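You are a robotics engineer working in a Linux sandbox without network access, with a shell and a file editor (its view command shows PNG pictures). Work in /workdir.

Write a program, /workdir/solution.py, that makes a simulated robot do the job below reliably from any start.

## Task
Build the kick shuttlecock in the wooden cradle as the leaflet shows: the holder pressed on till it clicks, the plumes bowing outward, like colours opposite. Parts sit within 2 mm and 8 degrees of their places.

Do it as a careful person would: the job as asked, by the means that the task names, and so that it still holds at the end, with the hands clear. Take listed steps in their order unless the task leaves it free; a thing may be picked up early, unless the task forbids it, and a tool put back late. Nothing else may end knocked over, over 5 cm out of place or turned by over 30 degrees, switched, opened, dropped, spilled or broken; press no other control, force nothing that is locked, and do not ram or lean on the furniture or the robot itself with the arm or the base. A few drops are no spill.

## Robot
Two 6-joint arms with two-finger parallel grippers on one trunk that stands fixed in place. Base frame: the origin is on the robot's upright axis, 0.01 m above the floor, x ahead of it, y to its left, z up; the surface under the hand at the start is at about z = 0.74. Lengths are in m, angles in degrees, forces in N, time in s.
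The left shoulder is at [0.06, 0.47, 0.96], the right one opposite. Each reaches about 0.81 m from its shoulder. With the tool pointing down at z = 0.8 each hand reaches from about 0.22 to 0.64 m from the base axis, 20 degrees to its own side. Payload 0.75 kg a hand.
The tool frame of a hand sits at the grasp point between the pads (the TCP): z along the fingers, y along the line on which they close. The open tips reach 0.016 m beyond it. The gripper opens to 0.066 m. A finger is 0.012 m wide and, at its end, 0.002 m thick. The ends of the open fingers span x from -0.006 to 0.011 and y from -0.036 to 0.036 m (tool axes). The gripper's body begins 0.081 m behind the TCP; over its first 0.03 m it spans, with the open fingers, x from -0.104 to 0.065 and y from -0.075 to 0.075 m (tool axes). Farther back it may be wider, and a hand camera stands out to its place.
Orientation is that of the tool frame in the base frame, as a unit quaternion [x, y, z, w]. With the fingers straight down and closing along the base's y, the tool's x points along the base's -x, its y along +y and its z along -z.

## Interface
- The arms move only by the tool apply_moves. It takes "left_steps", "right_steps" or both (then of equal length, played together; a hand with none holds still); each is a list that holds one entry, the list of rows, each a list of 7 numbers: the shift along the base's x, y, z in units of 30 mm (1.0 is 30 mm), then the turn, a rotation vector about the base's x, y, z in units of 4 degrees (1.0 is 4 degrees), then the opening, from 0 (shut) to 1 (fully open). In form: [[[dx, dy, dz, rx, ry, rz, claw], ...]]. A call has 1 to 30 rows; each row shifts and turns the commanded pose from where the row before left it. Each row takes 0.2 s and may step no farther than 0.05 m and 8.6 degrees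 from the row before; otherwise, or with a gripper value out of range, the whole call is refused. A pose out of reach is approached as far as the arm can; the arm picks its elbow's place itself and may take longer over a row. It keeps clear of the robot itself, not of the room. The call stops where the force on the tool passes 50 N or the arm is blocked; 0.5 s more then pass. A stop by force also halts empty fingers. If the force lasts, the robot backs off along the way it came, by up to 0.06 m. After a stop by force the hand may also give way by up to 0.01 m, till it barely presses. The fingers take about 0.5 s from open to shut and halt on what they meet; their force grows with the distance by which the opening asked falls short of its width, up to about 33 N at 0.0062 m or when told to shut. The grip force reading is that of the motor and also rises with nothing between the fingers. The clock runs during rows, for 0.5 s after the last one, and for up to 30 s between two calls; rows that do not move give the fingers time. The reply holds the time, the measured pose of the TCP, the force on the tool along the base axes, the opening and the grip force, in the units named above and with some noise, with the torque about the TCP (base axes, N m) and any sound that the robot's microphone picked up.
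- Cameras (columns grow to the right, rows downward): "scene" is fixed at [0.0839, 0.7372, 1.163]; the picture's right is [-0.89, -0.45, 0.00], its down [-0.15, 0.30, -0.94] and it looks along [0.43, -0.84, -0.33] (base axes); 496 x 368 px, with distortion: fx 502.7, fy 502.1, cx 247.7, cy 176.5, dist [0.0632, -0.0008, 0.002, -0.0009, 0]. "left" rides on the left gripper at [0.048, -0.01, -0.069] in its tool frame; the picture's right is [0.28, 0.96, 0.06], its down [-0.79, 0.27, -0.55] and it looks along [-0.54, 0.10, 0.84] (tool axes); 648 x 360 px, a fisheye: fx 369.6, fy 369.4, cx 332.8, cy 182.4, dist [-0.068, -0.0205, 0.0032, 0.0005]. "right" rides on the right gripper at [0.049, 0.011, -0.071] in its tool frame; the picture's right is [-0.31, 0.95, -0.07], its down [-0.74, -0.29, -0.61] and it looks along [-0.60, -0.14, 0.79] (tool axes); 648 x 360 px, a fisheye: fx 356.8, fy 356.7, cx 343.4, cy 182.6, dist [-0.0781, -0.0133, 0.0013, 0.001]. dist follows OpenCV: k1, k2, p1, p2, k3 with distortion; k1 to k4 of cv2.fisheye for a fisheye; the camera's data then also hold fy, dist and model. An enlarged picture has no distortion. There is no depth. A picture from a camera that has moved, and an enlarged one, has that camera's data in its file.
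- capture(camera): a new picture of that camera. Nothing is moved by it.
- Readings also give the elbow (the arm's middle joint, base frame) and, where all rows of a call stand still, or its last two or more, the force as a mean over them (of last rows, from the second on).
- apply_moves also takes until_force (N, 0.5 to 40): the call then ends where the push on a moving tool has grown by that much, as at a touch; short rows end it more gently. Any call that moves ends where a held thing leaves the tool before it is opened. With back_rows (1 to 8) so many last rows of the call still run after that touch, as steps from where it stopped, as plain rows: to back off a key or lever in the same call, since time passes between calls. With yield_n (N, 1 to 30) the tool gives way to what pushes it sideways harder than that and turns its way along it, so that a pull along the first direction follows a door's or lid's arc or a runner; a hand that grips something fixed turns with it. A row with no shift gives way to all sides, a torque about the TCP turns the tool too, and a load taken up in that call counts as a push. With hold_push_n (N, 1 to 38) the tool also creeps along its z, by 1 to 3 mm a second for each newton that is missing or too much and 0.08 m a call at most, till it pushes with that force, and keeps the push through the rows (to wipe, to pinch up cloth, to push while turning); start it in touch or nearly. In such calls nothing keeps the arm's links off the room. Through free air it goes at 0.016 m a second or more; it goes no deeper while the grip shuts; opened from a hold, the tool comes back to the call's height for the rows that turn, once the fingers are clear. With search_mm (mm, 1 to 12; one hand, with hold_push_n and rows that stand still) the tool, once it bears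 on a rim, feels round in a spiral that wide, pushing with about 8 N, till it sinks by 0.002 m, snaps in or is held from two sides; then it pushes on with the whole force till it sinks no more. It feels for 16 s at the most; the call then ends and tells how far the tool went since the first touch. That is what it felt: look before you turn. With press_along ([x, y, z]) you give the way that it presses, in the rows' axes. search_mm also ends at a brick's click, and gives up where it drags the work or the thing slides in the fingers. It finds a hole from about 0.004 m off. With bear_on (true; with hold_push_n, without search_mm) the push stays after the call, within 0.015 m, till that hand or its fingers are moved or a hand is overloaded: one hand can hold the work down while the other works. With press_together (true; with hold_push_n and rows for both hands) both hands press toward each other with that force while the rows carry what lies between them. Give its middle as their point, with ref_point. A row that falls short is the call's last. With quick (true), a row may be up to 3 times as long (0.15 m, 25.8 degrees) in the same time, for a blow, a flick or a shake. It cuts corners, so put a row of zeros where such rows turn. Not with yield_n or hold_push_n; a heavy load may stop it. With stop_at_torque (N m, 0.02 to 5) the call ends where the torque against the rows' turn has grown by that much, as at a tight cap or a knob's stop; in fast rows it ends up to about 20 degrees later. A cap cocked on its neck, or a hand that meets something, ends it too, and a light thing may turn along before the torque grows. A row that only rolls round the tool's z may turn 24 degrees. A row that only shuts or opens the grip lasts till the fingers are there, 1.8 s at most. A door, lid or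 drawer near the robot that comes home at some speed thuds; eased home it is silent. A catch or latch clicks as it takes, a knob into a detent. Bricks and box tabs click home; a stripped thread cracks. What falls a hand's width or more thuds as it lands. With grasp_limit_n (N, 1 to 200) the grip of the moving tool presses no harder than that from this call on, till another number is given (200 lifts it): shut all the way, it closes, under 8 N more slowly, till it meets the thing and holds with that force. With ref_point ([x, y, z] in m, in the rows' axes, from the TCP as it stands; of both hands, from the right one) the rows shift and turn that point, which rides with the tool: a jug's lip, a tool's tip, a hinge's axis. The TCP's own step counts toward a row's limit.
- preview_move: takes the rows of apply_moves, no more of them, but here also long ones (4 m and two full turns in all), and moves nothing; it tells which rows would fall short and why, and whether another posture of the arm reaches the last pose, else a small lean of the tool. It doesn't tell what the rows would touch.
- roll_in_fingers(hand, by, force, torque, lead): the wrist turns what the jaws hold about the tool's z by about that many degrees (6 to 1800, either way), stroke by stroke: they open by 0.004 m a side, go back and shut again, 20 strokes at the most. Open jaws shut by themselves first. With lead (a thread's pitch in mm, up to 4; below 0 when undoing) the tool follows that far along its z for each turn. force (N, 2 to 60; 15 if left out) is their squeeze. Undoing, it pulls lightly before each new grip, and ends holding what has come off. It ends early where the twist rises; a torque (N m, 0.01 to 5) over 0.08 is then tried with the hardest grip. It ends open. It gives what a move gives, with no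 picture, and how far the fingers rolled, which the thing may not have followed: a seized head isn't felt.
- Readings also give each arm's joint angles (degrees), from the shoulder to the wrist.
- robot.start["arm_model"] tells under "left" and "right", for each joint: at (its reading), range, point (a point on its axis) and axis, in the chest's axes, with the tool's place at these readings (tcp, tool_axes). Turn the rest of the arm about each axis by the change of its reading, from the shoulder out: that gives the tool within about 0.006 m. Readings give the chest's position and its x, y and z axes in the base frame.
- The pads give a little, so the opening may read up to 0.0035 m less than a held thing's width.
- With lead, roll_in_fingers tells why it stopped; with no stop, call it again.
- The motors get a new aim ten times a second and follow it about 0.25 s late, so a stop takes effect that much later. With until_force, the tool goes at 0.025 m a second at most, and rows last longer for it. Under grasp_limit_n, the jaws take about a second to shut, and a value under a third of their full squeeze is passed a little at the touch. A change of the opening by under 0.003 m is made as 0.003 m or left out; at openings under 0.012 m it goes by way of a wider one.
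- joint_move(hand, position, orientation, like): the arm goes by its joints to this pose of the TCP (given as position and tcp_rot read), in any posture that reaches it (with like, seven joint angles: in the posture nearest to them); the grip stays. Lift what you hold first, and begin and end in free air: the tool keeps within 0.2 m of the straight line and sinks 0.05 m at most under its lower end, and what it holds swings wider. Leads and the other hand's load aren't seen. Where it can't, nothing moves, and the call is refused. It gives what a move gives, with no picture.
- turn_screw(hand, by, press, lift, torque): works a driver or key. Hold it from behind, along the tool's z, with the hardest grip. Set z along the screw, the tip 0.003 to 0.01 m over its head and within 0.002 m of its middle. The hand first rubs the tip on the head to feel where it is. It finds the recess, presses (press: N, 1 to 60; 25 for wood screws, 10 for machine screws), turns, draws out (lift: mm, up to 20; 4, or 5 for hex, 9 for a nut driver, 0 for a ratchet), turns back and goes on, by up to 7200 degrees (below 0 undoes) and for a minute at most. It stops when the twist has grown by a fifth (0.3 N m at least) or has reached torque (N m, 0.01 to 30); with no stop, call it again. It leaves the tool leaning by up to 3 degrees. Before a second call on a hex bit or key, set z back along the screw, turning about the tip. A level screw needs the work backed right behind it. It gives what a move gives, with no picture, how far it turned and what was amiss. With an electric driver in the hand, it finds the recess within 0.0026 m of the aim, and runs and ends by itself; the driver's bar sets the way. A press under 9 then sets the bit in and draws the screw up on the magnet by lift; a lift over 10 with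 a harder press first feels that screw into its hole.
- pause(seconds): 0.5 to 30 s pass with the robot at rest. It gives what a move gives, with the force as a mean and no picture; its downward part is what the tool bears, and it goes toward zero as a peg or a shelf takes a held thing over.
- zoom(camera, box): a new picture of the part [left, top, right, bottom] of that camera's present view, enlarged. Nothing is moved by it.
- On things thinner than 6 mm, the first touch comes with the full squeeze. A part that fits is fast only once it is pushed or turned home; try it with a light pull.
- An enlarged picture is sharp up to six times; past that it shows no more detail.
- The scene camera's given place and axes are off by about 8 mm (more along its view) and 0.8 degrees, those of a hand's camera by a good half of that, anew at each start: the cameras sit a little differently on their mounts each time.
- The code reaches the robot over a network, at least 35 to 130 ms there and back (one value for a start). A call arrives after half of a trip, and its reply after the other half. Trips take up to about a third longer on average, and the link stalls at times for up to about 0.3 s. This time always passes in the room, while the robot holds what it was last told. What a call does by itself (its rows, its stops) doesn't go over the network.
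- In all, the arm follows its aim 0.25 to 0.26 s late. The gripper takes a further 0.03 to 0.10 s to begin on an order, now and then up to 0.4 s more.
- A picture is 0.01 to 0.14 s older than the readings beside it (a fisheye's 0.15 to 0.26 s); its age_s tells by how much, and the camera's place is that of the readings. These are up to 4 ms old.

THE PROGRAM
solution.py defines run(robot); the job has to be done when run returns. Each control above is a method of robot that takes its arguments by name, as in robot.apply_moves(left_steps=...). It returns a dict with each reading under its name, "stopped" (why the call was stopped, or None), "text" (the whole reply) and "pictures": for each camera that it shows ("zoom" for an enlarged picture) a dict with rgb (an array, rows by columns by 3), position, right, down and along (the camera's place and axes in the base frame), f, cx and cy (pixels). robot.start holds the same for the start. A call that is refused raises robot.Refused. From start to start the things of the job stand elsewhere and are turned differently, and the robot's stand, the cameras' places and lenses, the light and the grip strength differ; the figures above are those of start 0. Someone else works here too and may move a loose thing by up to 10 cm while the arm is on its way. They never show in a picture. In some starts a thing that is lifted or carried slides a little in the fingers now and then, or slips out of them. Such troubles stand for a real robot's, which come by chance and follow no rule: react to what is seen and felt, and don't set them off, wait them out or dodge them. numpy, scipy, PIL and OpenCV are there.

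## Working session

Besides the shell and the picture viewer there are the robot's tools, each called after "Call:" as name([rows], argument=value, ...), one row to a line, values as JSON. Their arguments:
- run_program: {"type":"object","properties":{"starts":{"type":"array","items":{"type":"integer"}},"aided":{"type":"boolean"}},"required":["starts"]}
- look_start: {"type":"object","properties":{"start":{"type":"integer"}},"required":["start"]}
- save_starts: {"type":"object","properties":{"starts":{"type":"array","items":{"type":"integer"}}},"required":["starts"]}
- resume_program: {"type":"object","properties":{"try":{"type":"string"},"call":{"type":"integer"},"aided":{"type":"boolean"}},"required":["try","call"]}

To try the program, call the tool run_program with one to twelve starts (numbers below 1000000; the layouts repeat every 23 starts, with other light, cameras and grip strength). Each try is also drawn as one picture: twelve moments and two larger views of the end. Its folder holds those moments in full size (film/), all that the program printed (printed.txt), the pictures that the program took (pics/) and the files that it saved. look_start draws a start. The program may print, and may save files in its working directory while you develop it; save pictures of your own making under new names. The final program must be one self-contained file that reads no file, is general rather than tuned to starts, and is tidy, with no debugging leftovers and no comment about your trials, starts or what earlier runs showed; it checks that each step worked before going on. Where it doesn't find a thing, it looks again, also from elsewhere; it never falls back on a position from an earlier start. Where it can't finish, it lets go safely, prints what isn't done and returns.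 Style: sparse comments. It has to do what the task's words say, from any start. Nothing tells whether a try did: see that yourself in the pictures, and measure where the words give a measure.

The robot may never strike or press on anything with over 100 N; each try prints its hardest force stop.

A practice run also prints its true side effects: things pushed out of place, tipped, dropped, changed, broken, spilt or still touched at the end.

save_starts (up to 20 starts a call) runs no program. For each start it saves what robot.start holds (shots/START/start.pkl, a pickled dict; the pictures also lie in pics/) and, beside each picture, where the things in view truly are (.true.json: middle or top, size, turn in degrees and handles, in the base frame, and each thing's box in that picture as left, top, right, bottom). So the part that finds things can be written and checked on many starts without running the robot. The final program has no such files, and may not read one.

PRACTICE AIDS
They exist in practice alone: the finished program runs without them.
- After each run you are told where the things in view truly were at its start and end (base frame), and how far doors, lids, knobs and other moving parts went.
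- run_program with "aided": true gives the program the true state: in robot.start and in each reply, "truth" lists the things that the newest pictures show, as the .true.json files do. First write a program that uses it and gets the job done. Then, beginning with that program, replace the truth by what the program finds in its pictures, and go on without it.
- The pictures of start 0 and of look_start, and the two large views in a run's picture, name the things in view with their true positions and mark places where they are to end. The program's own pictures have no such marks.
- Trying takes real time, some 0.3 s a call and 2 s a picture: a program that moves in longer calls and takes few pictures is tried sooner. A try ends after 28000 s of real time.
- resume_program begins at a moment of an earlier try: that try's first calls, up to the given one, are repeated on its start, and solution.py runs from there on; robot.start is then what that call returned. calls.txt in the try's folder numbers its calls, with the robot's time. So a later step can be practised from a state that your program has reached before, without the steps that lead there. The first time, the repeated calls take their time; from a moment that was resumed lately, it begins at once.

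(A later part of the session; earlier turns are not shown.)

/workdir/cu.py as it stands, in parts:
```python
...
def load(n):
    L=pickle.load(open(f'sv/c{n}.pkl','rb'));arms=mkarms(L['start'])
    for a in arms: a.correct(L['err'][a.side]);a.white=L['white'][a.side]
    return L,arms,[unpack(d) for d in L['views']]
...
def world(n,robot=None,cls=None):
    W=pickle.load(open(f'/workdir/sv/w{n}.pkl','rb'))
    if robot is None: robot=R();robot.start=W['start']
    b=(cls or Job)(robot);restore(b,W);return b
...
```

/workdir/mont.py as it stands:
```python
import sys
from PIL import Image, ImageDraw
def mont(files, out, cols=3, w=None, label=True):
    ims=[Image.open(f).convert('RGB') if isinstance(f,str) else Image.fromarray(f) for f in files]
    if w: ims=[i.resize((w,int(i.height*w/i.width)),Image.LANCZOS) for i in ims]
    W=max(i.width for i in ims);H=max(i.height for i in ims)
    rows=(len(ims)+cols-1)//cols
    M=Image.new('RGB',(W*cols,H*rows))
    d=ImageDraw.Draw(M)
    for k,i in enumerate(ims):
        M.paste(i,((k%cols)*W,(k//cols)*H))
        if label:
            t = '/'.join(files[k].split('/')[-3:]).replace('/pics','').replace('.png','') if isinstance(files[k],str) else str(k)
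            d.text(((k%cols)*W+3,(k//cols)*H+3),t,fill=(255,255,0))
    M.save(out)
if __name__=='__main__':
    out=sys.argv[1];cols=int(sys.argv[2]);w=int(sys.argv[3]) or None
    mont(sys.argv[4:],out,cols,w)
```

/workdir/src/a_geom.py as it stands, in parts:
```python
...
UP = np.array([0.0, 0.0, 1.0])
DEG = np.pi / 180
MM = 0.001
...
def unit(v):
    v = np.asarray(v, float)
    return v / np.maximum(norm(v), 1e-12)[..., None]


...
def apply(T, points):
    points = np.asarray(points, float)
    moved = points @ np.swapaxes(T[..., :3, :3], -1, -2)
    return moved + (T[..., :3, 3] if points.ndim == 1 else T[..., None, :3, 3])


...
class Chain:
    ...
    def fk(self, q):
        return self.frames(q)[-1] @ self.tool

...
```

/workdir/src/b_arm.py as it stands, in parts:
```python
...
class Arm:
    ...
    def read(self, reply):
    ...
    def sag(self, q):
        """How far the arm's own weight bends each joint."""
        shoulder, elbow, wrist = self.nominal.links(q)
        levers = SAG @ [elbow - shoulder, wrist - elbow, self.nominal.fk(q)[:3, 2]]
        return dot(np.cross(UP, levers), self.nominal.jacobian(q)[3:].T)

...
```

```bash
cd /workdir && cat src/h_job.py
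```

```text
# ---------------------------------------------------------------- the bench

SURVEY = np.radians([
    (15, -5, 110, -10, 70, -70), (15, 5, 110, -35, 35, -50), (15, 40, 40, 30, 115, -25), (15, 25, 75, -10, 110, -10),
    (60, 45, 40, -40, 80, -10), (50, 0, 115, 40, 40, -5), (20, 15, 90, 20, 90, 10), (15, 5, 100, 10, 100, 20),
    (15, 5, 105, 35, 45, 25), (60, 15, 80, -15, 100, 30), (35, 35, 50, 10, 60, 105), (70, 30, 60, -40, 95, 145)])


class Bench:
    """The arms, the parts and the room round them."""

    def __init__(self, robot):
        self.arms = {side: Arm(robot, side) for side in SIDES}
        self.arms['left'].other, self.arms['right'].other = self.arms['right'], self.arms['left']
        self.cradle, self.foot, self.holder = Part('cradle', CRADLE, 'steel', 15, (20, 26)), Foot(), Holder()
        self.washer = Disc('steel washer', 'steel', 13.76, 2, 9)
        self.red, self.yellow = Disc('red disc', 'red', 17.65, 3, 11), Disc('yellow disc', 'yellow', 17.65, 3, 14)
        self.plumes = [Plume(vane) for vane in ('pink', 'pink', 'green', 'green')]
        self.parts = [self.cradle, self.foot, self.holder, self.red, self.yellow, *self.plumes, self.washer]
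        self.decoys, self.marks, self.table, self.room = [], None, 0.745, np.zeros((0, 3))
        self.rng = np.random.default_rng(0)

    def known(self):
        return [p for p in self.parts if p.T is not None] + self.decoys

    def loose(self):
        return [p for p in self.parts[1:] if p.T is not None and p.seat is None and not p.hand]

    def where(self, part):
        return self.arms[part.hand].T @ part.T if part.hand else part.T

    def skin(self, part):
        return apply(self.where(part), part.shape.skin * part.scale)

    def survey(self):
        """Looks over the work area with both hands, each time from other places, and maps what is there."""
        views = []
        for arm in self.arms.values():
            self.go(arm.other, PARK)
            arm.grip(OPEN)
            postures = SURVEY + (self.marks is not None) * self.rng.normal(0, [5, 2, 2, 6, 5, 10], SURVEY.shape) * DEG
            for q in postures[self.space(arm).clearance(postures) > 0.9 * AMPLE]:
                if strain(arm.chain, q) < HOPELESS:
                    self.go(arm, q)
                    views.append(arm.zoom(np.array([0, -0.1, 1]), 0.6))
        if self.marks is None:
            self.marks = calibrate(list(self.arms.values()), views)
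        keep_views(self, views)  # dev
        for part in self.loose():
            fit({part: freedom(part.T)}, showing(views, part.T[:3, 3]), 2 * MM, self.known())
            if part.match < SURE:
                part.T = None
        self.recognise(views)
        self.room = room_points(height_map(views, self.table, [p for p in self.parts if p.T is not None]), self.table, self.marks)
        colour_map.cache_clear()

    def recognise(self, views):
        """Looks in these views for each part whose place is not known."""
        first = self.cradle.T is None
        low, high = np.r_[AREA[0], self.table - 0.012], np.r_[AREA[1], self.table + 0.055]
        for part in self.parts:
            twins = [p for p in self.parts if p.name == part.name and p.T is None]
            if part in twins[:1]:
                count = len(twins) + (2 - len(self.decoys[:2])) * (part is self.washer)
                found = part.search(views, low, high, self.known(), count, not first, ANY_SIZE * first)
                for twin, body in zip(twins, self.washers(found) if part is self.washer else found):
                    twin.T, twin.scale, twin.match = part.upright(body.T), body.scale, body.match
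            if self.cradle.T is None:
                raise Trouble('the cradle is not to be seen')
        if first:
            known = [p for p in self.parts if p.T is not None]
            scale = np.median([p.scale for p in known])
            for part in self.parts:
                part.scale = scale
            for part in known:
                fit({part: freedom(part.T)}, showing(views, part.T[:3, 3]), 2 * MM, known)
            yaw = np.arctan2(self.cradle.T[1, 0], self.cradle.T[0, 0])
            self.cradle.T = self.cradle.T @ turn('z', wrap(yaw, np.pi / 2) - yaw)
            self.table = self.cradle.T[2, 3]

    def washers(self, found):
        """The washer lies beside the coloured discs; steel discs that lie beside each other belong to another kit."""
        def beside(body, others):
            return sum(norm(o.T[:3, 3] - body.T[:3, 3]) < 0.082 for o in others if o is not body and o.T is not None)

        steel = [b for b in found if b.match > SURE] + self.decoys
        merit = {b: b.match - 0.55 + beside(b, (self.red, self.yellow)) / 5 - beside(b, steel) / 2 for b in found}
        best = [b for b in sorted(found, key=merit.get) if merit[b] > 0 and b.match > 0.5][-1:]
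        self.decoys = [b for b in steel if b not in best]
        return best

    def space(self, arm, part=None, beside=None):
        """The room of an arm as things stand or, given a part, for pinching that; beside stands for the other arm."""
        points, load = [self.room], None
        for body in self.known():
            if body is not part and body.hand == arm.side:
                load = apply(body.T, thinned(body.shape.skin * body.scale, 5 * MM))
            elif body is not part:
                points.append(self.skin(body))
        if beside is not None or not part:
            points.append(arm_points(arm.other, arm.other.q) if beside is None else beside)
        hand = hand_shape(part.opening, STROKE) if part else hand_shape(round(arm.gap, 3))
        return Space(arm, self.table, np.concatenate(points), hand, load)

    def go(self, arm, q):
        if np.isnan(q).any():
            raise Trouble(f'a pose is out of the {arm.side} arm\'s reach')
        if np.abs(q - arm.q).max() > 2 * DEG:
            arm.follow(self.space(arm).path(q), 0.7)

    def watch(self, arm, point, poses, rival):
        """Puts the other hand's camera where it sees a point beside this arm, also when that is at these poses."""
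        postures = [arm.q, *(arm.chain.ik(T) for T in poses)]
        postures = [q for q in postures if not np.isnan(q).any()]
        screens = [Body(hand_shape(round(arm.gap, 3)), arm.chain.fk(q)) for q in postures]
        screens += [p for p in self.plumes if p.seat is not None]
        room = cKDTree(self.room)

        def hides(marks, eye):
            hidden = room.query(np.linspace(marks, eye, 40), distance_upper_bound=4 * MM)[0].min(0) < 1
            for body in screens:
                local = apply(inv(body.T), np.r_[marks, [eye]]) / body.scale
                hidden |= body.shape.crossed(local[:-1], local[-1], MM).any(1)
            return hidden

        arm.other.grip(OPEN)
        space = self.space(arm.other, beside=np.concatenate([arm_points(arm, q) for q in postures]))
        self.go(arm.other, space.viewpoint(point, rival, hides))


# ---------------------------------------------------------------- handling the parts

HOVER = 0.036
HELD = np.r_[[3 * MM] * 3, [6 * DEG] * 3, 1e-5]
FIRM = np.r_[[0.5 * MM] * 3, [1 * DEG] * 3, 1e-5]
SPIN = turn('z', np.arange(0, 360, 15) * DEG)


class Lost(Trouble):
    def __init__(self, part):
        super().__init__(f'the {part.name} is not where it was')
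        self.part = part


class Handler(Bench):
    def prospects(self, part, seats):
        """For each arm and grasp, the cost of getting the part from there into one of the seats."""
        G, awkward = grasps(part).held, grasps(part).held_cost
        handover = handover_cost(part, G, G)
        best = direct = {arm: awkward + self.space(arm, part).cost(seats[:, None] @ G, HOVER).min(0) for arm in self.arms.values()}
        for _ in range(3):
            best = {arm: np.minimum(direct[arm], awkward + (handover + best[arm.other]).min(1)) for arm in direct}
        log('  direct', np.array([d.min() for d in direct.values()]))  # dev
        return best

    def best_pick(self, part, prospects):
        """The cost, arm and grasp of the best way to pick a part up."""
        g, options = grasps(part), []
        for arm, onward in prospects.items():
            cost = g.first_cost + (onward - g.held_cost)[g.becomes] + self.space(arm, part).cost(part.T @ g.first, 0.04)
            options.append((cost.min(), arm, g.first[cost.argmin()]))
        return min(options, key=lambda option: option[0])

    def close_on(self, arm, part, grasp):
        """From a little way off, brings the open fingers round a part by sight and shuts them."""
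        body, views = Body(part.shape, self.where(part), part.scale), []
        others = [p for p in self.known() if p is not part]
        tips = np.concatenate(hand_shape(part.opening).pieces)
        for reach, back, within in ((5, 16, 1.5), (2, 5, 1), (1, 0, 0.6), (1, 0, 0.8)):
            views.append(arm.look(apply(body.T, part.shape.middle), part.shape.radius + 12 * MM))
            fit({body: freedom(self.where(part)) / 5}, views, reach * MM, others)
            log('  close', part.name, body.match, between(self.where(part), body.T) / MD, snap('close', views[-1:]))  # dev
            if body.match < FAINT:
                raise Lost(part)
            goal = backed(shifted(body.T, -views[-1].shift) @ grasp, back * MM)
            goal = shifted(goal, max(self.table + 0.2 * MM - apply(goal, tips)[:, 2].min(), 0) * UP)
            arm.settle(goal, PINCH, within * MM, 5)
        part.T, part.hand = inv(arm.T) @ shifted(body.T, -views[-1].shift), arm.side
        arm.grip(0, part.squeeze)

    def refit(self, part, views, reach, wobble, also=()):
        """Fits a part to the views, if need be from the poses that it may have slipped to in the hand."""
        tries = []
        for T in part.slips() if part.hand else [part.T]:
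            part.T = T
            fit({part: HELD, **{p: FIRM / 100 for p in also}}, views, 5 * MM if tries else reach, self.known(), wobble)
            tries.append((part.match + 0.05 * (not tries), part.T))
            if tries[-1][0] > SURE:
                break
        part.T = max(tries, key=lambda t: t[0])[1]
        fit({part: HELD, **{p: FIRM if p is self.holder else FIRM / 100 for p in also}}, views, 1.5 * MM, self.known(), wobble)
        log('  refit', part.name, part.match, len(tries), np.ravel([v.shift / MM for v in views]).round(1), snap(part.name, views))  # dev
        if part.match < FAIR:
            raise Lost(part)

    def check_hold(self, part):
        arm = self.arms[part.hand]
        before = part.T  # dev
        self.refit(part, [arm.look(apply(self.where(part), part.shape.middle), part.shape.radius + 12 * MM)], 5 * MM, 0.01 * MM)
        log('  hold', arm.gap / MM, between(before, part.T) / MD, 'pinch', apply(inv(part.T), PINCH) / MM)  # dev
        if part.shape.gaps(apply(inv(part.T), PINCH) / part.scale).min() > 8 * MM:
            raise Lost(part)

    def pick(self, part, cost, arm, grasp):
        log('pick', part.name, arm.side, cost, apply(grasp, PINCH) / MM, (part.T @ grasp)[:3, 2], arm.chain.ik(part.T @ grasp) / DEG)  # dev
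        if cost > HOPELESS:
            raise Trouble(f'no hand can take the {part.name} to its place')
        self.go(arm.other, PARK)
        arm.grip(part.opening)
        self.go(arm, arm.chain.ik(backed(part.T @ grasp, 0.05)))
        self.close_on(arm, part, grasp)
        arm.glide(shifted(arm.T, 0.035 * UP))
        self.check_hold(part)

    def takings(self, part, onward):
        """The cost of each grasp for the other hand while this one holds the part."""
        G, hand = grasps(part).held, hand_shape(part.opening)
        cost = onward + handover_cost(part, inv(part.T)[None], G)[0]
        likely, rest = np.split(np.argsort(cost), [120])
        cost[rest], relative = np.inf, part.T @ G[likely]
        cost[likely] += tightness(np.minimum(*(hand_clearance(T, hand, hand.points) for T in (relative, inv(relative)))))
        return cost

    def meeting(self, part, grasp):
        """A posture for the holding arm in which the other can take the part with this grasp, or None."""
        giver = self.arms[part.hand]
        places = self.rng.uniform((0.32, -0.1, 0.1), (0.5, 0.2, 0.25), (6000, 3)) + self.table * UP
        given = pose(Rotation.random(6000, self.rng).as_matrix(), places)
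        q, p = (arm.chain.ik(np.array([T, backed(T, 0.05)])) for arm, T in ((giver, given), (giver.other, given @ part.T @ grasp)))
        cost = strain(giver.chain, q).max(0) + strain(giver.other.chain, p).max(0) + 3 * (places[:, 2] - self.table)
        for k in np.argsort(cost)[:np.sum(cost < HOPELESS)][:150]:
            if self.space(giver, beside=arm_points(giver.other, p[0, k], False)).clearance(q[:, k]).min() > 0.9 * AMPLE:
                if self.space(giver.other, part, arm_points(giver, q[0, k], False)).clearance(p[:, k]).min() > 0.9 * AMPLE:
                    log('handover', cost[k], q[0, k] / DEG, p[0, k] / DEG, places[k], apply(grasp, PINCH) / MM)  # dev
                    return q[0, k]
        raise Trouble(f'there is no room to hand the {part.name} over')

    def hand_over(self, part, grasp):
        giver, posture = self.arms[part.hand], self.meeting(part, grasp)
        taker = giver.other
        self.go(taker, PARK)
        taker.grip(part.opening)
        self.go(giver, posture)
        self.check_hold(part)
        self.go(taker, taker.chain.ik(backed(self.where(part) @ grasp, 0.05)))
        self.close_on(taker, part, grasp)
        self.let_go(giver, part)
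        self.check_hold(part)

    def let_go(self, arm, part):
        if part.hand == arm.side:
            part.T, part.hand = self.where(part), None
        arm.grip(part.opening)
        arm.glide(backed(arm.T, 0.045))

    def regrasp(self, part, seats, prospects):
        """Hands a part to and fro until it can go into one of the seats; gives that seat's number."""
        for _ in range(5):
            arm = self.arms[part.hand]
            direct = self.space(arm, part).cost(seats @ inv(part.T), HOVER)
            taken = self.takings(part, prospects[arm.other])
            log('  direct or taken', direct.min(), taken.min())  # dev
            if direct.min() < min(taken.min() + 0.5, HOPELESS):
                return direct.argmin()
            if taken.min() < HOPELESS:
                self.hand_over(part, grasps(part).held[taken.argmin()])
        raise Trouble(f'no grasp gets the {part.name} into its place')


# ---------------------------------------------------------------- the job

class Job(Handler):
    def measure(self, part, base, seat, reach, earlier=()):
        """Fits a part and the stack to a picture from each hand; gives its offset from the seat, and the pictures."""
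        middle = (self.where(part)[:3, 3] + apply(base.T, seat[:3, 3])) / 2 + min(part.shape.middle[2], 0.03) * UP
        views = [arm.look(middle, min(part.shape.radius + 0.03, 0.065)) for arm in self.arms.values()]
        stack = [self.cradle] + [p for p in (self.foot, self.yellow, self.holder) if p.seat is not None and p is not part]
        self.refit(part, [*earlier, *views], reach, 1.5 * MM, stack)
        miss = between(seat, inv(base.T) @ self.where(part))
        log('    off', miss / MD, *([self.arms[part.hand].wrench[:3], apply(inv(part.T), PINCH) / MM] if part.hand else []))  # dev
        return miss, {view.side: view for view in views}

    def insert(self, part, base, seat):
        """Lowers a held part into its seat on a base while the other hand watches."""
        arm, entry, rest = self.arms[part.hand], part.entry * part.mm, part.rest * part.mm
        mouth, grasp = apply(base.T, seat[:3, 3] + entry * UP), part.T

        def goal(height):
            return base.T @ shifted(seat, height * UP) @ inv(part.T)

        def new_view(rival, earlier=()):
            self.watch(arm, mouth, [goal(rest), backed(goal(rest), 0.045), goal(entry)], rival)
            return self.measure(part, base, seat, 5 * MM, earlier)[1][arm.other.side]

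        def step(height, within, tries, earlier=()):
            target = goal(height)
            if height < entry:
                target = shifted(arm.T, apply(target, part.T[:3, 3]) - self.where(part)[:3, 3])
            elif norm(between(grasp, part.T)[3:]) > 20 * DEG:
                raise Trouble(f'the {part.name} has turned in the fingers')
            arm.settle(target, part.T[:3, 3], np.array(within) * MM, tries)
            return self.measure(part, base, seat, 1.5 * MM, earlier)

        def enters():
            for _ in range(2):
                miss = step(max(entry - 4 * MM, 0), (1, 1, 1.5), 1)[0]
                if miss[2] < entry - min(entry / 5, 2 * MM) and norm(miss[:2]) < 2.2 * MM:
                    return True
                if norm(miss[:2]) > 1.5 * MM:
                    break
            return norm(miss[:2]) < 0.8 * MM and bool(part.forces)

        hover = shifted(goal(HOVER), base.T[:3, :2] @ (2.5 * seat[:2, 3]))
        if self.space(arm).clearance(arm.chain.ik(hover)[None])[0] < 5 * MM:
            self.go(arm.other, PARK)
        self.go(arm, arm.chain.ik(hover))
        new_view(apply(goal(entry), arm.mount[:3, 3]))
        log('insert', part.name, arm.side, arm.q / DEG, arm.other.q / DEG)  # dev
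        for _ in range(4):
            side = step(entry + 8 * MM, (2, 2, 3), 4)[1][arm.other.side]
            new_view(side.T[:3, 3], [side])
            if any(norm(step(entry + 2.5 * MM, (0.45, 0.45, 1), 6, [side])[0][:2]) < 0.6 * MM for _ in range(4)) and enters():
                break
        else:
            raise Trouble(f'the {part.name} does not go in')
        if part.forces:
            self.press_home(part, base, seat)
        else:
            arm.glide(shifted(arm.T, apply(goal(rest), part.T[:3, 3]) - self.where(part)[:3, 3]))

    def press_home(self, part, base, seat):
        arm = self.arms[part.hand]
        for force in part.forces:
            arm.grip(0)
            heard = arm.press(part.T[:3, 3], force)
            arm.grip(0, part.squeeze)
            flush = self.measure(part, base, seat, 3 * MM)[0][2] < 0.6 * MM
            if 'snap' in heard or flush and part is not self.holder:
                return
        if not flush:
            raise Trouble(f'the {part.name} does not go home')

    def seats(self, part):
        """What a part goes on, and its free seats there."""
        if part is self.foot:
            return self.cradle, shifted(SPIN, 12 * part.mm * UP)
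        if part not in self.plumes:
            return self.foot, shifted(SPIN[::6 if part is self.holder else 1], part.level * part.mm * UP)
        seats = pose(SOCKETS[:, :3, :3], (SOCKETS[:, :3, 3] - part.entry * UP) * part.mm)[part.vane == 'pink'::2]
        taken = [p.seat for p in self.plumes if p.seat is not None]
        return self.holder, np.array([T for T in seats if not any(np.allclose(T, other) for other in taken)])

    def mount(self, choices):
        """Puts one of these like parts in its place."""
        base, seats = self.seats(choices[0])
        part = max(choices, key=lambda p: bool(p.hand))
        prospects = self.prospects(part, base.T @ seats)
        if not part.hand:
            picks = {p: self.best_pick(p, prospects) for p in choices}
            part = min(picks, key=lambda p: picks[p][0])
            self.pick(part, *picks[part])
        seat = seats[self.regrasp(part, base.T @ seats, prospects)]
        checkpoint(self, 'held ' + part.name)  # dev
        self.insert(part, base, seat)
        self.let_go(self.arms[part.hand], part)
        part.T = base.T @ seat
        miss = self.measure(part, base, seat, 2 * MM)[0]
        log('placed', part.name, miss / MD)  # dev
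        if norm(miss[:3]) > 2 * MM or norm(miss[3:]) > 7 * DEG:
            raise Trouble(f'the {part.name} is not in its place')
        part.base, part.seat = base, seat
        if part.shape.round:
            part.T = base.T @ pose(p=seat[:3, 3] + miss[:3] * [1, 1, 0])
```

```bash
cd /workdir && cat cu.py row.py offs.py ed.py build.sh t20.py; ls runs | tail -20; ls runs/033*/ | head -60
```

```text
exec(open('lib.py').read())
class R: pass
def mkarms(start):
    r=R();r.start=start;arms=[Arm(r,s) for s in SIDES];arms[0].other,arms[1].other=arms[1],arms[0];return arms
def load(n):
    L=pickle.load(open(f'sv/c{n}.pkl','rb'));arms=mkarms(L['start'])
    for a in arms: a.correct(L['err'][a.side]);a.white=L['white'][a.side]
    return L,arms,[unpack(d) for d in L['views']]
def upgrade(v,arms):
    v.shift=np.zeros(2);v.joints={s:np.radians([0,-10,90,0,90,0]) for s in SIDES};v.joints[v.side]=v.reading;v.gaps={s:OPEN for s in SIDES};v.locate(arms[SIDES.index(v.side)])
def close0():
    S,arms,_=load(0)
    C=[unpack(d) for d in pickle.load(open('runs/012_start0/log.pkl','rb'))['close']]
    for v in C: upgrade(v,arms)
    for i in range(15,45):
        v=C[i];v.joints['right']=C[i//3*3+2].reading;v.gaps['right']=v.toolgap;v.locate(arms[SIDES.index(v.side)])
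    return arms,C,S
def world(n,robot=None,cls=None):
    W=pickle.load(open(f'/workdir/sv/w{n}.pkl','rb'))
    if robot is None: robot=R();robot.start=W['start']
    b=(cls or Job)(robot);restore(b,W);return b
def zooms(run): return sorted(glob.glob(f'runs/{run}/pics/*_zoom.png'),key=lambda f:int(f.split('/')[-1].split('_')[0]))
def ckjob(run,n=None):
    f=f'runs/{run}/ck{n}.pkl' if n else sorted(glob.glob(f'runs/{run}/ck*.pkl'),key=lambda f:int(f.split('ck')[-1][:-4]))[-1]
    return load_checkpoint(f,R())
def snapped(run,k,job=None):
    job=job or ckjob(run);S=pickle.load(open(f'runs/{run}/s{k:03d}.pkl','rb'));Z=zooms(run);V=[]
    for d in S['views']:
        v=View.__new__(View);v.__dict__.update(d);v.rgb=cv2.imread(Z[d['number']])[...,::-1].copy();V.append(v)
    for p,d in zip(job.parts,S['parts']): p.__dict__.update(d)
    for s,a in job.arms.items(): a.q,a.gap=V[-1].joints[s],V[-1].gaps[s]
    return job,V,S['before']
def picview(job,f,side,gap=None):
    J=json.load(open(f[:-3]+'json'));J['rgb']=cv2.imread(f)[...,::-1].copy();a=job.arms[side]
    a.q=a.nominal.ik(a.picture_pose(J)@inv(a.given_mount));a.q=a.nominal.refine(a.picture_pose(J)@inv(a.given_mount),a.q)
    if gap is not None: a.gap=gap
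    return View(J,a,a.q)
def show(tiles,c=4):
    while len(tiles)%c: tiles.append(tiles[0]*0)
    cv2.imwrite('/tmp/m.png',np.vstack([np.hstack(tiles[i:i+c]) for i in range(0,len(tiles),c)])[...,::-1])
import cv2,numpy as np,sys
tiles=[]
for f in sys.argv[2:]:
    im=cv2.imread(f if '.' in f else 'runs/%s_start%s/s%03d.jpg'%(*f.split(':')[:2],int(f.split(':')[2])))
    if im.shape[0]!=400 or im.shape[1]%400: k=400/max(im.shape[:2]);im=cv2.warpAffine(im,np.array([[k,0,0],[0,k,0]]),(400,400))
    tiles+=np.split(im,im.shape[1]//400,axis=1)
c=int(sys.argv[1])
while len(tiles)%c: tiles.append(tiles[0]*0)
cv2.imwrite('/tmp/m.png',np.vstack([np.hstack(tiles[i:i+c]) for i in range(0,len(tiles),c)]))
import sys,re
for d in sys.argv[1:]:
    o=[]
    for l in open(d+'/log.txt'):
        if ' insert ' in l: o.append('\n  '+l.split()[0]+l.split()[2][:3]+l.split()[4][0].upper())
        m=re.search(r' off \[(.*?)\]',l)
        if m:
            v=[float(x) for x in m[1].split()]
            if v[2]<30: o.append(f'{(v[0]**2+v[1]**2)**.5:.1f}@{v[2]:.0f}')
        if 'pressed' in l: o.append('P'+l.split()[2])
        if 'NOTE' in l or 'TROUBLE' in l or 'Error' in l: o.append('<'+l.strip()[:110]+'>')
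        if 'handover' in l: o.append('H')
    print(d,*o)
def sub(f,a,b,n=1):
    f=__import__('glob').glob(f'/workdir/src/{f}*')[0];s=open(f).read(); assert a in s,(f,a); open(f,'w').write(s.replace(a,b) if n==0 else s.replace(a,b,n))
def cut(f,a,z,b):
    f=__import__('glob').glob(f'/workdir/src/{f}*')[0];s=open(f).read(); i=s.index(a);j=s.index(z,i) if z else len(s); open(f,'w').write(s[:i]+b+s[j:])
#!/bin/bash
# ./build.sh [exp.py]  dev build;  ./build.sh final
if [ "$1" = final ]; then cat src/[a-z]_*.py | grep -v '# dev$' > solution.py; else cat src/[a-z]_*.py src/dev.py $@ > solution.py; fi
python -m py_compile solution.py
exec(open('cu.py').read())
LOGFILE='/tmp/t20.log'
for n in sys.argv[1:]:
    b=world(n);o=[];t=time.time()
    for name in ('rubber foot','steel washer','red disc','yellow disc','feather holder','pink plume','pink plume','green plume','green plume'):
        todo=[p for p in b.parts if p.name==name and p.seat is None]
        base,seats=b.seats(todo[0]);pr=b.prospects(todo[0],base.T@seats);pk={p:b.best_pick(p,pr) for p in todo};p=min(pk,key=lambda p:pk[p][0])
        o.append(f'{p.name[:3]} {pk[p][1].side[0]} {pk[p][0]:.1f}({min(x.min() for x in pr.values()):.1f})');p.seat=seats[-1 if p in b.plumes else 0];p.T=base.T@p.seat
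    print(n,f'{time.time()-t:.0f}s',' | '.join(o),flush=True)
print([len(grasps(p).held) for p in b.parts[1:]])
025_start1
025_start8
026_start1
026_start8
027_start8
028_start1
028_start8
029_start1
029_start8
030_start14
030_start2
031_start1
031_start14
031_start2
031_start8
032_start1
032_start15
032_start2
032_start8
033_start14
calls.txt
ck401.pkl
ck428.pkl
film
film.png
log.txt
moves.pkl
pics
printed.txt
s001.jpg
s001.pkl
s002.jpg
s002.pkl
s003.jpg
s003.pkl
s004.jpg
s004.pkl
s005.jpg
s005.pkl
s006.jpg
s006.pkl
s007.jpg
s007.pkl
s008.jpg
s008.pkl
s009.jpg
s009.pkl
s010.jpg
s010.pkl
s011.jpg
s011.pkl
s012.jpg
s012.pkl
s013.jpg
s013.pkl
s014.jpg
s014.pkl
s015.jpg
s015.pkl
s016.jpg
s016.pkl
s017.jpg
s017.pkl
s018.jpg
s018.pkl
solution.py
times.txt
```

View /workdir/start0/pics/000_scene.png

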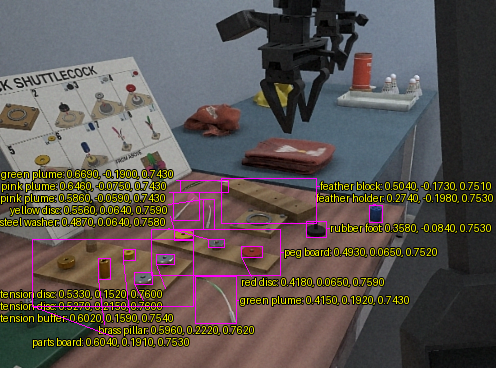

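```bash
cd /workdir && cat runs/033_start14/log.txt | cut -c1-200; cat lib.py; python row.py 4 033:14:1 033:14:2 033:14:9 033:14:10 033:14:11 033:14:12 033:14:13 033:14:14 033:14:17 033:14:18
```

```text
[755]   direct [1.02 0.33]
[755]   direct or taken 0.169 3.538
[755] CHECKPOINT 401 held pink plume
[787]   refit pink plume 0.545 45 [ 0.9  0.5 -0.3  0.5  0.1  0.4] #1
[787]     off [  1.15 -18.44  35.06   3.47  -1.04   1.08] [-6.2 -3.7  2.7] [ 2.45  0.1  47.47]
[787] insert pink plume right [  30.79   37.49   85.07   73.09   45.66 -103.11] [ 72.07  52.06  74.88 -91.79  51.03 -15.67]
[803]   refit pink plume 0.806 1 [ 0.6  0.2 -0.8  0.2  0.8  0.2] #2
[803]     off [-0.24  0.76 21.05  0.49 -0.66 -2.42] [ 2.8 -0.3 -3. ] [ 2.28 -0.32 47.46]
[803]   path left 18 4.0 [20. 20.]
[825]   refit pink plume 0.784 1 [ 0.6  0.2 -0.8 -0.   0.5 -0.7  0.2  0.6  0.3] #3
[825]     off [ 0.04  0.65 21.06  0.17 -1.05 -2.75] [ 2.8 -0.3 -3. ] [ 2.34 -0.15 47.49]
[830]   refit pink plume 0.79 1 [ 0.6  0.2 -0.9 -0.   0.5 -0.7  0.2  0.5  0.3] #4
[830]     off [-0.45  0.12 16.49 -0.38  0.07 -0.52] [ 2.   2.  -1.2] [ 2.42 -0.07 47.62]
[836]   refit pink plume 0.788 1 [-0.1  0.5 -0.8  0.1  0.4  0.2] #5
[836]     off [-0.26 -0.65 10.17  1.51 -0.09 -2.1 ] [-5.2 -2.2  2.1] [ 0.28  0.24 47.72]
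[853]   refit pink plume 0.81 1 [-0.1  0.5 -1.   0.4  0.8  0.5] #6
[853]     off [ 0.03  0.55 -0.07  4.41  0.32 -1.42]
[853] placed pink plume [ 0.03  0.55 -0.07  4.41  0.32 -1.42]
[853] CHECKPOINT 428 done pink plume
[854]   direct [8.2  0.52]
[855] pick pink plume right 6.728 [ 2.39  0.   47.74] [ 0.2   0.69 -0.7 ] [  9.52  59.34  59.04  54.3   54.07 -55.92]
[863]   close pink plume 0.668 [  3.98   4.87  -6.64 -11.01 -12.91  -4.21] #7
[867]   close pink plume 0.536 [  4.14   4.17  -6.26 -10.55 -12.5   -4.02] #8
[870]   close pink plume 0.437 [  3.95   3.56  -5.66 -10.2  -11.89  -3.77] #9
[876]   close pink plume 0.395 [ 2.27  1.88 -3.35 -8.04 -8.72 -2.56] #10
[884]   refit pink plume 0.639 1 [ 0.  0. -0.] #11
[884]   hold 3.0 [  0.51   2.54  -4.43 -10.23   1.8    7.3 ] pinch [ 4.44 -1.07 50.26]
[884]   direct or taken inf 5.096
[884] handover 0.61 [ 42.53  35.24 109.52 115.89  58.72  26.23] [45.15 30.58 87.09 56.6  57.05 83.04] [ 0.33 -0.01  0.88] [ 0.   -0.   10.94]
[898]   refit pink plume 0.611 1 [ 0. -0.  0.] #12
[898]   hold 2.7 [ 0.33 -0.58  1.63  4.98 -1.76 -2.84] pinch [ 4.79 -0.84 49.74]
[904]   close pink plume 0.79 [-0.07  2.36  2.58 -0.44 -0.18  0.46] #13
[908]   close pink plume 0.795 [ 0.4   3.17  3.96 -0.81 -0.03  0.35] #14
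[911]   close pink plume 0.779 [ 0.61  3.09  4.23 -0.87 -0.06  0.39] #15
[917]   close pink plume 0.764 [ 0.6   3.08  4.29 -0.92 -0.09  0.51] #16
[927]   refit pink plume 0.582 45 [-0. -0. -0.] #17
[927]   hold 3.0 [ 0.47  0.18 -0.77  3.65 -3.81  0.33] pinch [-1.33 -0.63 11.21]
[927]   direct or taken inf 3.097
[927] handover 0.613 [  49.78   44.36   72.28   60.99   39.81 -124.07] [ 27.45  30.7   96.71  61.43  70.38 -18.71] [ 0.39 -0.08  0.88] [ 2.39  0.   47.74]
[949]   refit pink plume 0.32 45 [-0.  0. -0.] #18
[949] s(part).held[taken.argmin()])
    ~~~~~~~~~~~~~~^^^^^^^^^^^^^^^^^^^^^^^^^^^^^^^^^^^^^^^^^
  File "solution.py", line 1502, in hand_over
    self.check_hold(part)
    ~~~~~~~~~~~~~~~^^^^^^
  File "solution.py", line 1457, in check_hold
    self.refit(part, [arm.look(apply(self.where(part), part.shape.middle), part.shape.radius + 12 * MM)], 5 * MM, 0.01 * MM)
    ~~~~~~~~~~^^^^^^^^^^^^^^^^^^^^^^^^^^^^^^^^^^^^^^^^^^^^^^^^^^^^^^^^^^^^^^^^^^^^^^^^^^^^^^^^^^^^^^^^^^^^^^^^^^^^^^^^^^^^^^
  File "solution.py", line 1452, in refit
    raise Lost(part)
<run_path>.Lost: the pink plume is not where it was

import glob as _g
for _f in sorted(_g.glob('/workdir/src/[a-z]_*.py'))+['/workdir/src/dev.py']:
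    exec(compile(open(_f).read(),_f,'exec'))
LOGFILE=None
from mont import mont
import glob,sys,json
```

View /tmp/m.png

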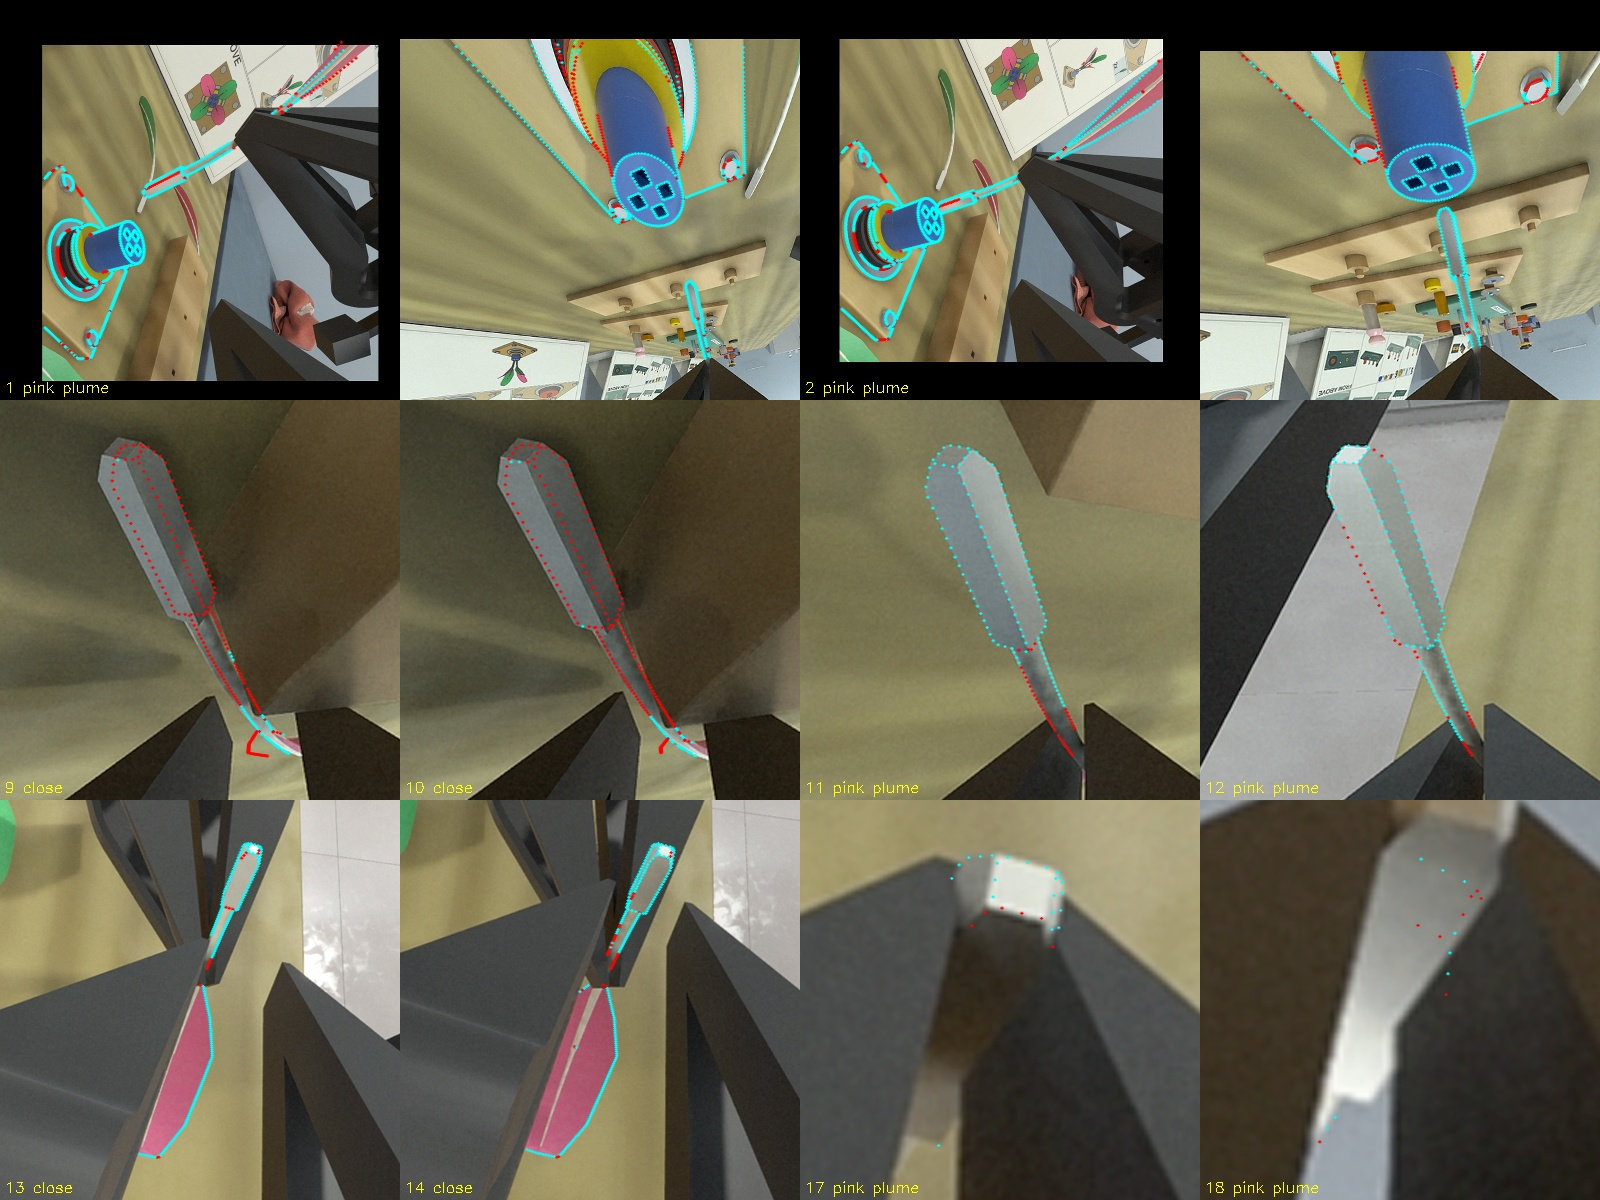

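```bash
cd /workdir && for d in 031_start1 031_start14 031_start2 031_start8 032_start15 032_start2 032_start8; do echo $d; awk '/insert rubber/{f=1} f&&/( off |pressed|placed)/{print} /placed rubber/{exit}' runs/$d/log.txt | sed 's/  */ /g' | cut -c1-110 | tail -n +3 | head -9; done
```

```text
031_start1
[62] off [-1.43 0.48 6.42 -0.05 0.14 -0.04] [ 1.8 1.1 -1.4] [-0.33 1.89 21.49]
[66] off [ 0.09 0.56 6.22 0.15 -0.17 -0.01] [ 5. 4.8 -2.4] [ 0.06 1.71 21.38]
[70] off [ 2.25 2.67 2.88 1.4 -4.07 0.16] [-1.1 -1. 4.7] [-0.12 1.26 21.71]
[73] off [-1.63 0.15 8.45 -0.66 0.34 0.07] [-7.1 -5.3 1. ] [ 0.66 2.08 22.8 ]
[87] off [-1.11 0.59 8.1 -0.15 0.66 0.07] [-7.1 -5.3 1. ] [ 0.54 1.38 23.15]
[92] off [-0.14 0.33 5.63 0.46 1.01 0.14] [1.3 0.8 0.6] [ 0.71 1.41 23.05]
[95] off [0.4 0.07 2.35 0.02 1.64 0.15] [-9.4 -7.9 3.7] [-0.12 1.86 23.14]
[100] off [ 0.9 0.07 1.82 -1.39 2.19 0.1 ] [-8.8 -8.6 4.8] [-0.34 1.81 23.14]
[105] pressed 22 [-2.6 -1.1 24.8] [451.07 -91.3 794.48]
031_start14
[56] off [-0.06 -0.13 5.69 0.14 -0.14 -0.81] [ 1. 0.1 -0.1] [ 0.5 -0.1 18.13]
[58] off [ 1.23 0.99 2.14 0.47 -2.93 -0.81] [0.7 0.5 5.3] [ 0.86 -0.46 18.61]
[62] off [-0.72 -0.98 9.31 0.68 1.84 -0. ] [ 0. 0.3 -3. ] [ 0.56 0.07 18.29]
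[71] off [-0.89 -1.08 9.49 0.32 1.78 0.01] [ 0. 0.3 -3. ] [ 0.74 -0.01 18.12]
[79] off [ 0.13 -0.18 6.64 1.23 1.25 0.02] [0.5 0.6 0.6] [ 0.48 0.1 18.13]
[82] off [-0.12 1.54 1.41 -0.16 -0.22 0.05] [-4.9 -6.5 3.2] [ 0.79 -0.16 18.45]
[86] off [-0.92 -1.03 9.65 -0.1 0.15 0.2 ] [ 4.3 4.7 -4.1] [ 0.88 0.02 18.21]
[98] off [-0.83 -0.87 9.62 -0.11 0.13 0.2 ] [ 4.3 4.7 -4.1] [ 0.76 -0.12 18.24]
[101] off [ 0.15 0.35 5.03 1.12 -1.19 -0.08] [0.9 0.8 2.9] [ 0.84 -0.33 17.98]
031_start2
[61] off [-0.26 -0.15 4.92 -0.67 -0.95 -0.43] [ 0.5 -1. 1.5] [-0.49 -1.56 17.48]
[64] off [ 1.35 -0.98 1.69 2.58 -6.61 -0.33] [-0.8 -0.9 6.6] [ 1.19 -1.51 18.26]
[69] off [ 0.71 1.02 9.97 -3.36 2.95 0.28] [-1. 0.1 -3.3] [-0.51 -1.36 17.9 ]
[95] off [ 0.4 0.93 10.08 -3.3 3.48 0.24] [-1. 0.1 -3.3] [-0.31 -1.4 17.82]
[104] off [ 0.33 0.26 5.89 -0.31 0.6 -0.18] [ 2.8 -5.2 -0.3] [-0.38 -1.4 17.8 ]
[107] off [ 0.44 0.12 0.08 3.05 0.5 -0.05] [ 0.3 -0.8 6.4] [ 0.42 -0.41 19.16]
[112] off [ 0.18 0.03 -0.03 -0.59 0.65 0.11] [ 5.7 -8.4 -4. ] [ 0.11 -0.4 19.25]
[116] pressed 22 [ 6.1 -10. 11.9] [435.15 -9.74 791.6 ]
[122] off [-0.47 0.85 0.27 -1.97 2.32 0.39] [ 4.3 -6. -5.7] [-0.38 -0.07 19.14]
031_start8
[59] off [ 0.46 0.36 6.51 -0.12 -0.21 0.26] [-6.1 4.1 1.1] [ 0.47 0.09 18.37]
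[62] off [ 0.79 -0.21 2.85 0.5 -1.46 -0.15] [-7.6 5.2 3.1] [ 0.13 0.69 18.35]
[66] off [ 0.25 -0.3 2.72 0.91 -1.77 -0.59] [-9.2 7. 4.5] [-0.39 1.36 18.26]
[70] pressed 22 [-8.1 5.8 25.7] [501.22 125.08 788.79]
[75] off [ 0.32 -0.64 1.95 -1.25 -2.13 -0.72] [-9.9 6.5 5.3] [-0.04 1.21 17.42]
[82] pressed 32 [-4.8 3.5 29.6] [502.45 124.35 786.38]
[89] off [ 0.09 -0.54 0.13 -0.45 -0.7 -0.75] [-2.5 3. 3.9] [-0.26 1.56 16.93]
[94] off [ 0.65 -0.29 0.39 -0.24 -0.48 0.01]
[94] placed rubber foot [ 0.65 -0.29 0.39 -0.24 -0.48 0.01]
032_start15
[65] off [-1.32 0.92 11.02 12.55 8.79 1.49] [-1.6 -1. 1.8] [ 2.3 0.64 20.4 ]
[76] off [-0.4 1.25 4.8 1.15 -0.15 0.28] [-0.9 -1.2 -1.4] [ 2.98 -0.35 20.09]
[84] off [-0.08 -0.02 4.88 1.52 0. 0.21] [-0.5 0.3 -0.9] [ 2.78 -0.2 20.01]
[88] off [ 1.46 0.62 1.73 0.39 -8.07 0.1 ] [4.7 2.6 1.5] [ 4.47 0.15 19.32]
[94] pressed 22 [ 0.7 1.3 17.9] [ 480.64 -228.22 795.08]
[100] off [-0.28 0.04 0.82 0.34 -7.76 0.18] [3.5 3.1 0.9] [ 4.33 -0.53 16.31]
[105] pressed 32 [ 1.2 1.2 24.1] [ 479.46 -229.21 791.81]
[112] off [ 0.07 -1.5 -1.12 -1.52 -8.38 -0.03] [ 4.8 2.9 -1.8] [ 3.44 -0.57 15.08]
[117] off [ 0.33 -1.13 0.5 0.38 -1.16 0.01]
032_start2
[59] off [-0.03 -0.4 6.04 -0.01 -0.02 0.03] [-4.7 5.2 1.5] [-1.15 -0.57 17.58]
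[63] off [ 0.44 -1.08 1.54 1.38 -5.02 0.84] [ 1.4 -1.5 2.8] [ 0.69 -0.18 18.18]
[68] pressed 22 [ 0.8 -1.1 22.2] [435.05 -11.32 790.61]
[74] off [-1.21 -0.44 -0.02 1.6 -2.7 0.8 ] [-0.2 0.4 2. ] [ 1.22 -1.02 17.92]
[79] off [ 0.04 -0.61 0.56 0.2 -0.72 0. ]
[79] placed rubber foot [ 0.04 -0.61 0.56 0.2 -0.72 0. ]
032_start8
[70] off [-0.31 -0.37 7.08 -1.03 -0.05 -0.4 ] [ 1.2 -2.4 -0.5] [ 0.26 -0.55 18.02]
[75] off [ 0.79 -1.19 1.51 -1.46 -2.73 -0.64] [ 3.3 -2. 3.9] [ 0.15 -0.5 16.75]
[79] pressed 22 [ 0.6 -0.8 22. ] [499.82 125.97 786.17]
[86] off [-0.43 -0.35 0.5 -0.99 -3.01 -0.71] [-1.6 1.1 2.2] [-0.08 0.17 16.25]
[91] off [-0.5 -0.22 0.9 -0.87 -2.1 0. ]
[91] placed rubber foot [-0.5 -0.22 0.9 -0.87 -2.1 0. ]
```

```bash
cd /workdir && ls runs/03*/moves.pkl; cat > t25.py <<'EOF'
exec(open('cu.py').read())
def moves(run):
    out=[]
    with open(f'runs/{run}/moves.pkl','rb') as f:
        while True:
            try: out.append(pickle.load(f))
            except EOFError: return out
if __name__=='__main__':
  for run in sys.argv[1:]:
    b=world(int(run.split('start')[1]))
    for m in moves(run):
        a=b.arms[m['side']];pt=np.array([0,0,.02])
        d=apply(a.chain.fk(m['q']),pt)-apply(a.chain.fk(m['q0']),pt)
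        lead0=m['aim0']+a.sag(m['q0'])-m['q0'];room=m['band']-lead0
        ch=np.linspace(0,1,41)[:,None]*(m['aim']-m['aim0']);P=apply(a.chain.fk(m['q0']+ch-np.clip(ch,room[0].clip(None,0),room[1].clip(0))),pt);P-=P[0]
        if m['kind'] in('creep','glide') and -16*MM<P[-1,2]<-3.5*MM:
            r=unit((a.chain.fk(m['q'])[:3,3]-a.chain.shoulder)*[1,1,0]);B=np.array([r,np.cross(UP,r),UP])
            k=np.argmax(P[:,2]<P[-1,2]*.4)
            print(run,m['n'],m['kind'],'real',B@d/MM,'model',B@P[-1]/MM,'at40% rel. end',(B@(P[k]-P[-1]))[:2]/MM,'room2',room[:,1]/DEG)
EOF
OMP_NUM_THREADS=1 python t25.py 032_start15 032_start2 033_start14 | cut -c1-170
```

```text
runs/033_start14/moves.pklTraceback (most recent call last):
  File "/workdir/t25.py", line 11, in <module>
    for m in moves(run):
             ~~~~~^^^^^
  File "/workdir/t25.py", line 4, in moves
    with open(f'runs/{run}/moves.pkl','rb') as f:
         ~~~~^^^^^^^^^^^^^^^^^^^^^^^^^^^^^^
FileNotFoundError: [Errno 2] No such file or directory: 'runs/032_start15/moves.pkl'
```

```bash
cd /workdir && sed -i 's/-16\*MM<P\[-1,2\]<-3.5\*MM/True/' t25.py && OMP_NUM_THREADS=1 python t25.py 033_start14 | cut -c13-170
```

```text
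407 glide real [-15.08 -17.2  -14.19] model [-15.15 -14.84 -12.95] at40% rel. end [ 9.83 10.58] room2 [-1.28  0.  ]
408 creep real [0.69 1.07 0.81] model [0.81 2.01 1.38] at40% rel. end [-0.81 -2.01] room2 [0.01 1.42]
417 glide real [-0.43  0.79 -4.14] model [-0.51  1.33 -4.54] at40% rel. end [0.2  0.55] room2 [0.02 1.44]
418 creep real [-0.14 -0.01 -0.21] model [-0.17  0.01 -0.21] at40% rel. end [ 0.1 -0. ] room2 [-1.46 -0.01]
421 creep real [-0.2   0.05 -6.27] model [-0.08  0.24 -6.76] at40% rel. end [-0.02 -0.1 ] room2 [-0.72  0.72]
424 glide real [-1.06  0.37 -9.97] model [-0.55  0.3  -9.73] at40% rel. end [ 0.71 -0.25] room2 [-1.52 -0.05]
426 glide real [-27.17 -27.32  22.49] model [-27.46 -27.48  22.26] at40% rel. end [27.46 27.48] room2 [-1.43  0.04]
433 glide real [ 17.17  29.57 -28.32] model [ 18.38  26.11 -26.07] at40% rel. end [-11.8  -23.93] room2 [-1.45  0.01]
434 creep real [ 1.64 -4.09  1.99] model [ 1.19 -2.94  1.39] at40% rel. end [-1.19  2.94] room2 [-0.    1.57]
436 glide real [ 4.67  3.77 -6.81] model [ 5.41  3.22 -6.88] at40% rel. end [-3.69 -3.48] room2 [-1.33  0.24]
438 creep real [ 3.54  0.37 -3.04] model [ 3.34  0.92 -3.71] at40% rel. end [-1.91 -0.61] room2 [-1.67 -0.05]
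439 creep real [0.35 0.78 0.  ] model [-0.18  0.59 -0.25] at40% rel. end [ 0.13 -0.36] room2 [-1.72 -0.06]
440 creep real [-0.16 -0.18 -0.11] model [-0.48 -0.42 -0.56] at40% rel. end [0.29 0.22] room2 [-1.67  0.  ]
441 creep real [-0.05 -0.08 -0.11] model [-0.23  0.02 -0.16] at40% rel. end [ 0.13 -0.01] room2 [-1.04  0.63]
442 creep real [-0. -0. -0.] model [-0.09 -0.   -0.07] at40% rel. end [0.05 0.  ] room2 [-0.93  0.74]
444 glide real [-2.9   1.19 -0.17] model [-2.47 -0.06  0.5 ] at40% rel. end [2.47 0.06] room2 [-0.73  0.94]
445 creep real [-0.02 -0.32 -0.  ] model [ 0.18 -0.93  0.22] at40% rel. end [-0.18  0.93] room2 [-1.66  0.01]
446 creep real [ 0.02 -0.23  0.  ] model [ 0.15 -0.3   0.17] at40% rel. end [-0.15  0.3 ] room2 [-1.47  0.2 ]
447 creep real [ 0.32 -0.36  0.12] model [ 0.46 -0.49  0.07] at40% rel. end [-0.46  0.49] room2 [-1.46  0.2 ]
449 glide real [-0.1   1.15 33.61] model [ 0.17 -0.35 35.09] at40% rel. end [-0.17  0.35] room2 [-1.41  0.25]
457 glide real [ 15.21 -16.42 -18.13] model [ 15.81 -17.89 -17.25] at40% rel. end [-11.69  11.77] room2 [-1.13 -0.  ]
458 creep real [ 1.74 -0.73 -0.17] model [ 0.73 -0.78  0.26] at40% rel. end [-0.73  0.78] room2 [-1.12  0.01]
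460 glide real [ 4.93 -6.78 -4.03] model [ 4.66 -6.36 -4.54] at40% rel. end [-3.66  2.36] room2 [-0.56  0.56]
462 creep real [ 2.51 -1.85 -2.85] model [ 3.12 -2.3  -3.11] at40% rel. end [-2.06  1.59] room2 [-1.15 -0.02]
463 creep real [0. 0. 0.] model [ 0.3  -0.14  0.15] at40% rel. end [-0.3   0.14] room2 [-1.22 -0.09]
464 creep real [0.13 0.04 0.  ] model [0. 0. 0.] at40% rel. end [ 0. -0.] room2 [-1.16 -0.03]
465 creep real [ 0.52 -0.86  0.07] model [ 0.07 -0.19 -0.36] at40% rel. end [-0.    0.04] room2 [-1.04  0.09]
466 creep real [ 0.03 -0.14  0.1 ] model [0. 0. 0.] at40% rel. end [ 0. -0.] room2 [-1.15 -0.02]
468 creep real [-0.62 -0.19 -0.33] model [-0.65 -0.22 -0.37] at40% rel. end [0.3  0.06] room2 [-0.48  0.65]
471 glide real [-32.36 -27.63   3.19] model [-34.57 -26.96   9.4 ] at40% rel. end [34.57 26.96] room2 [-0.04  0.95]
```

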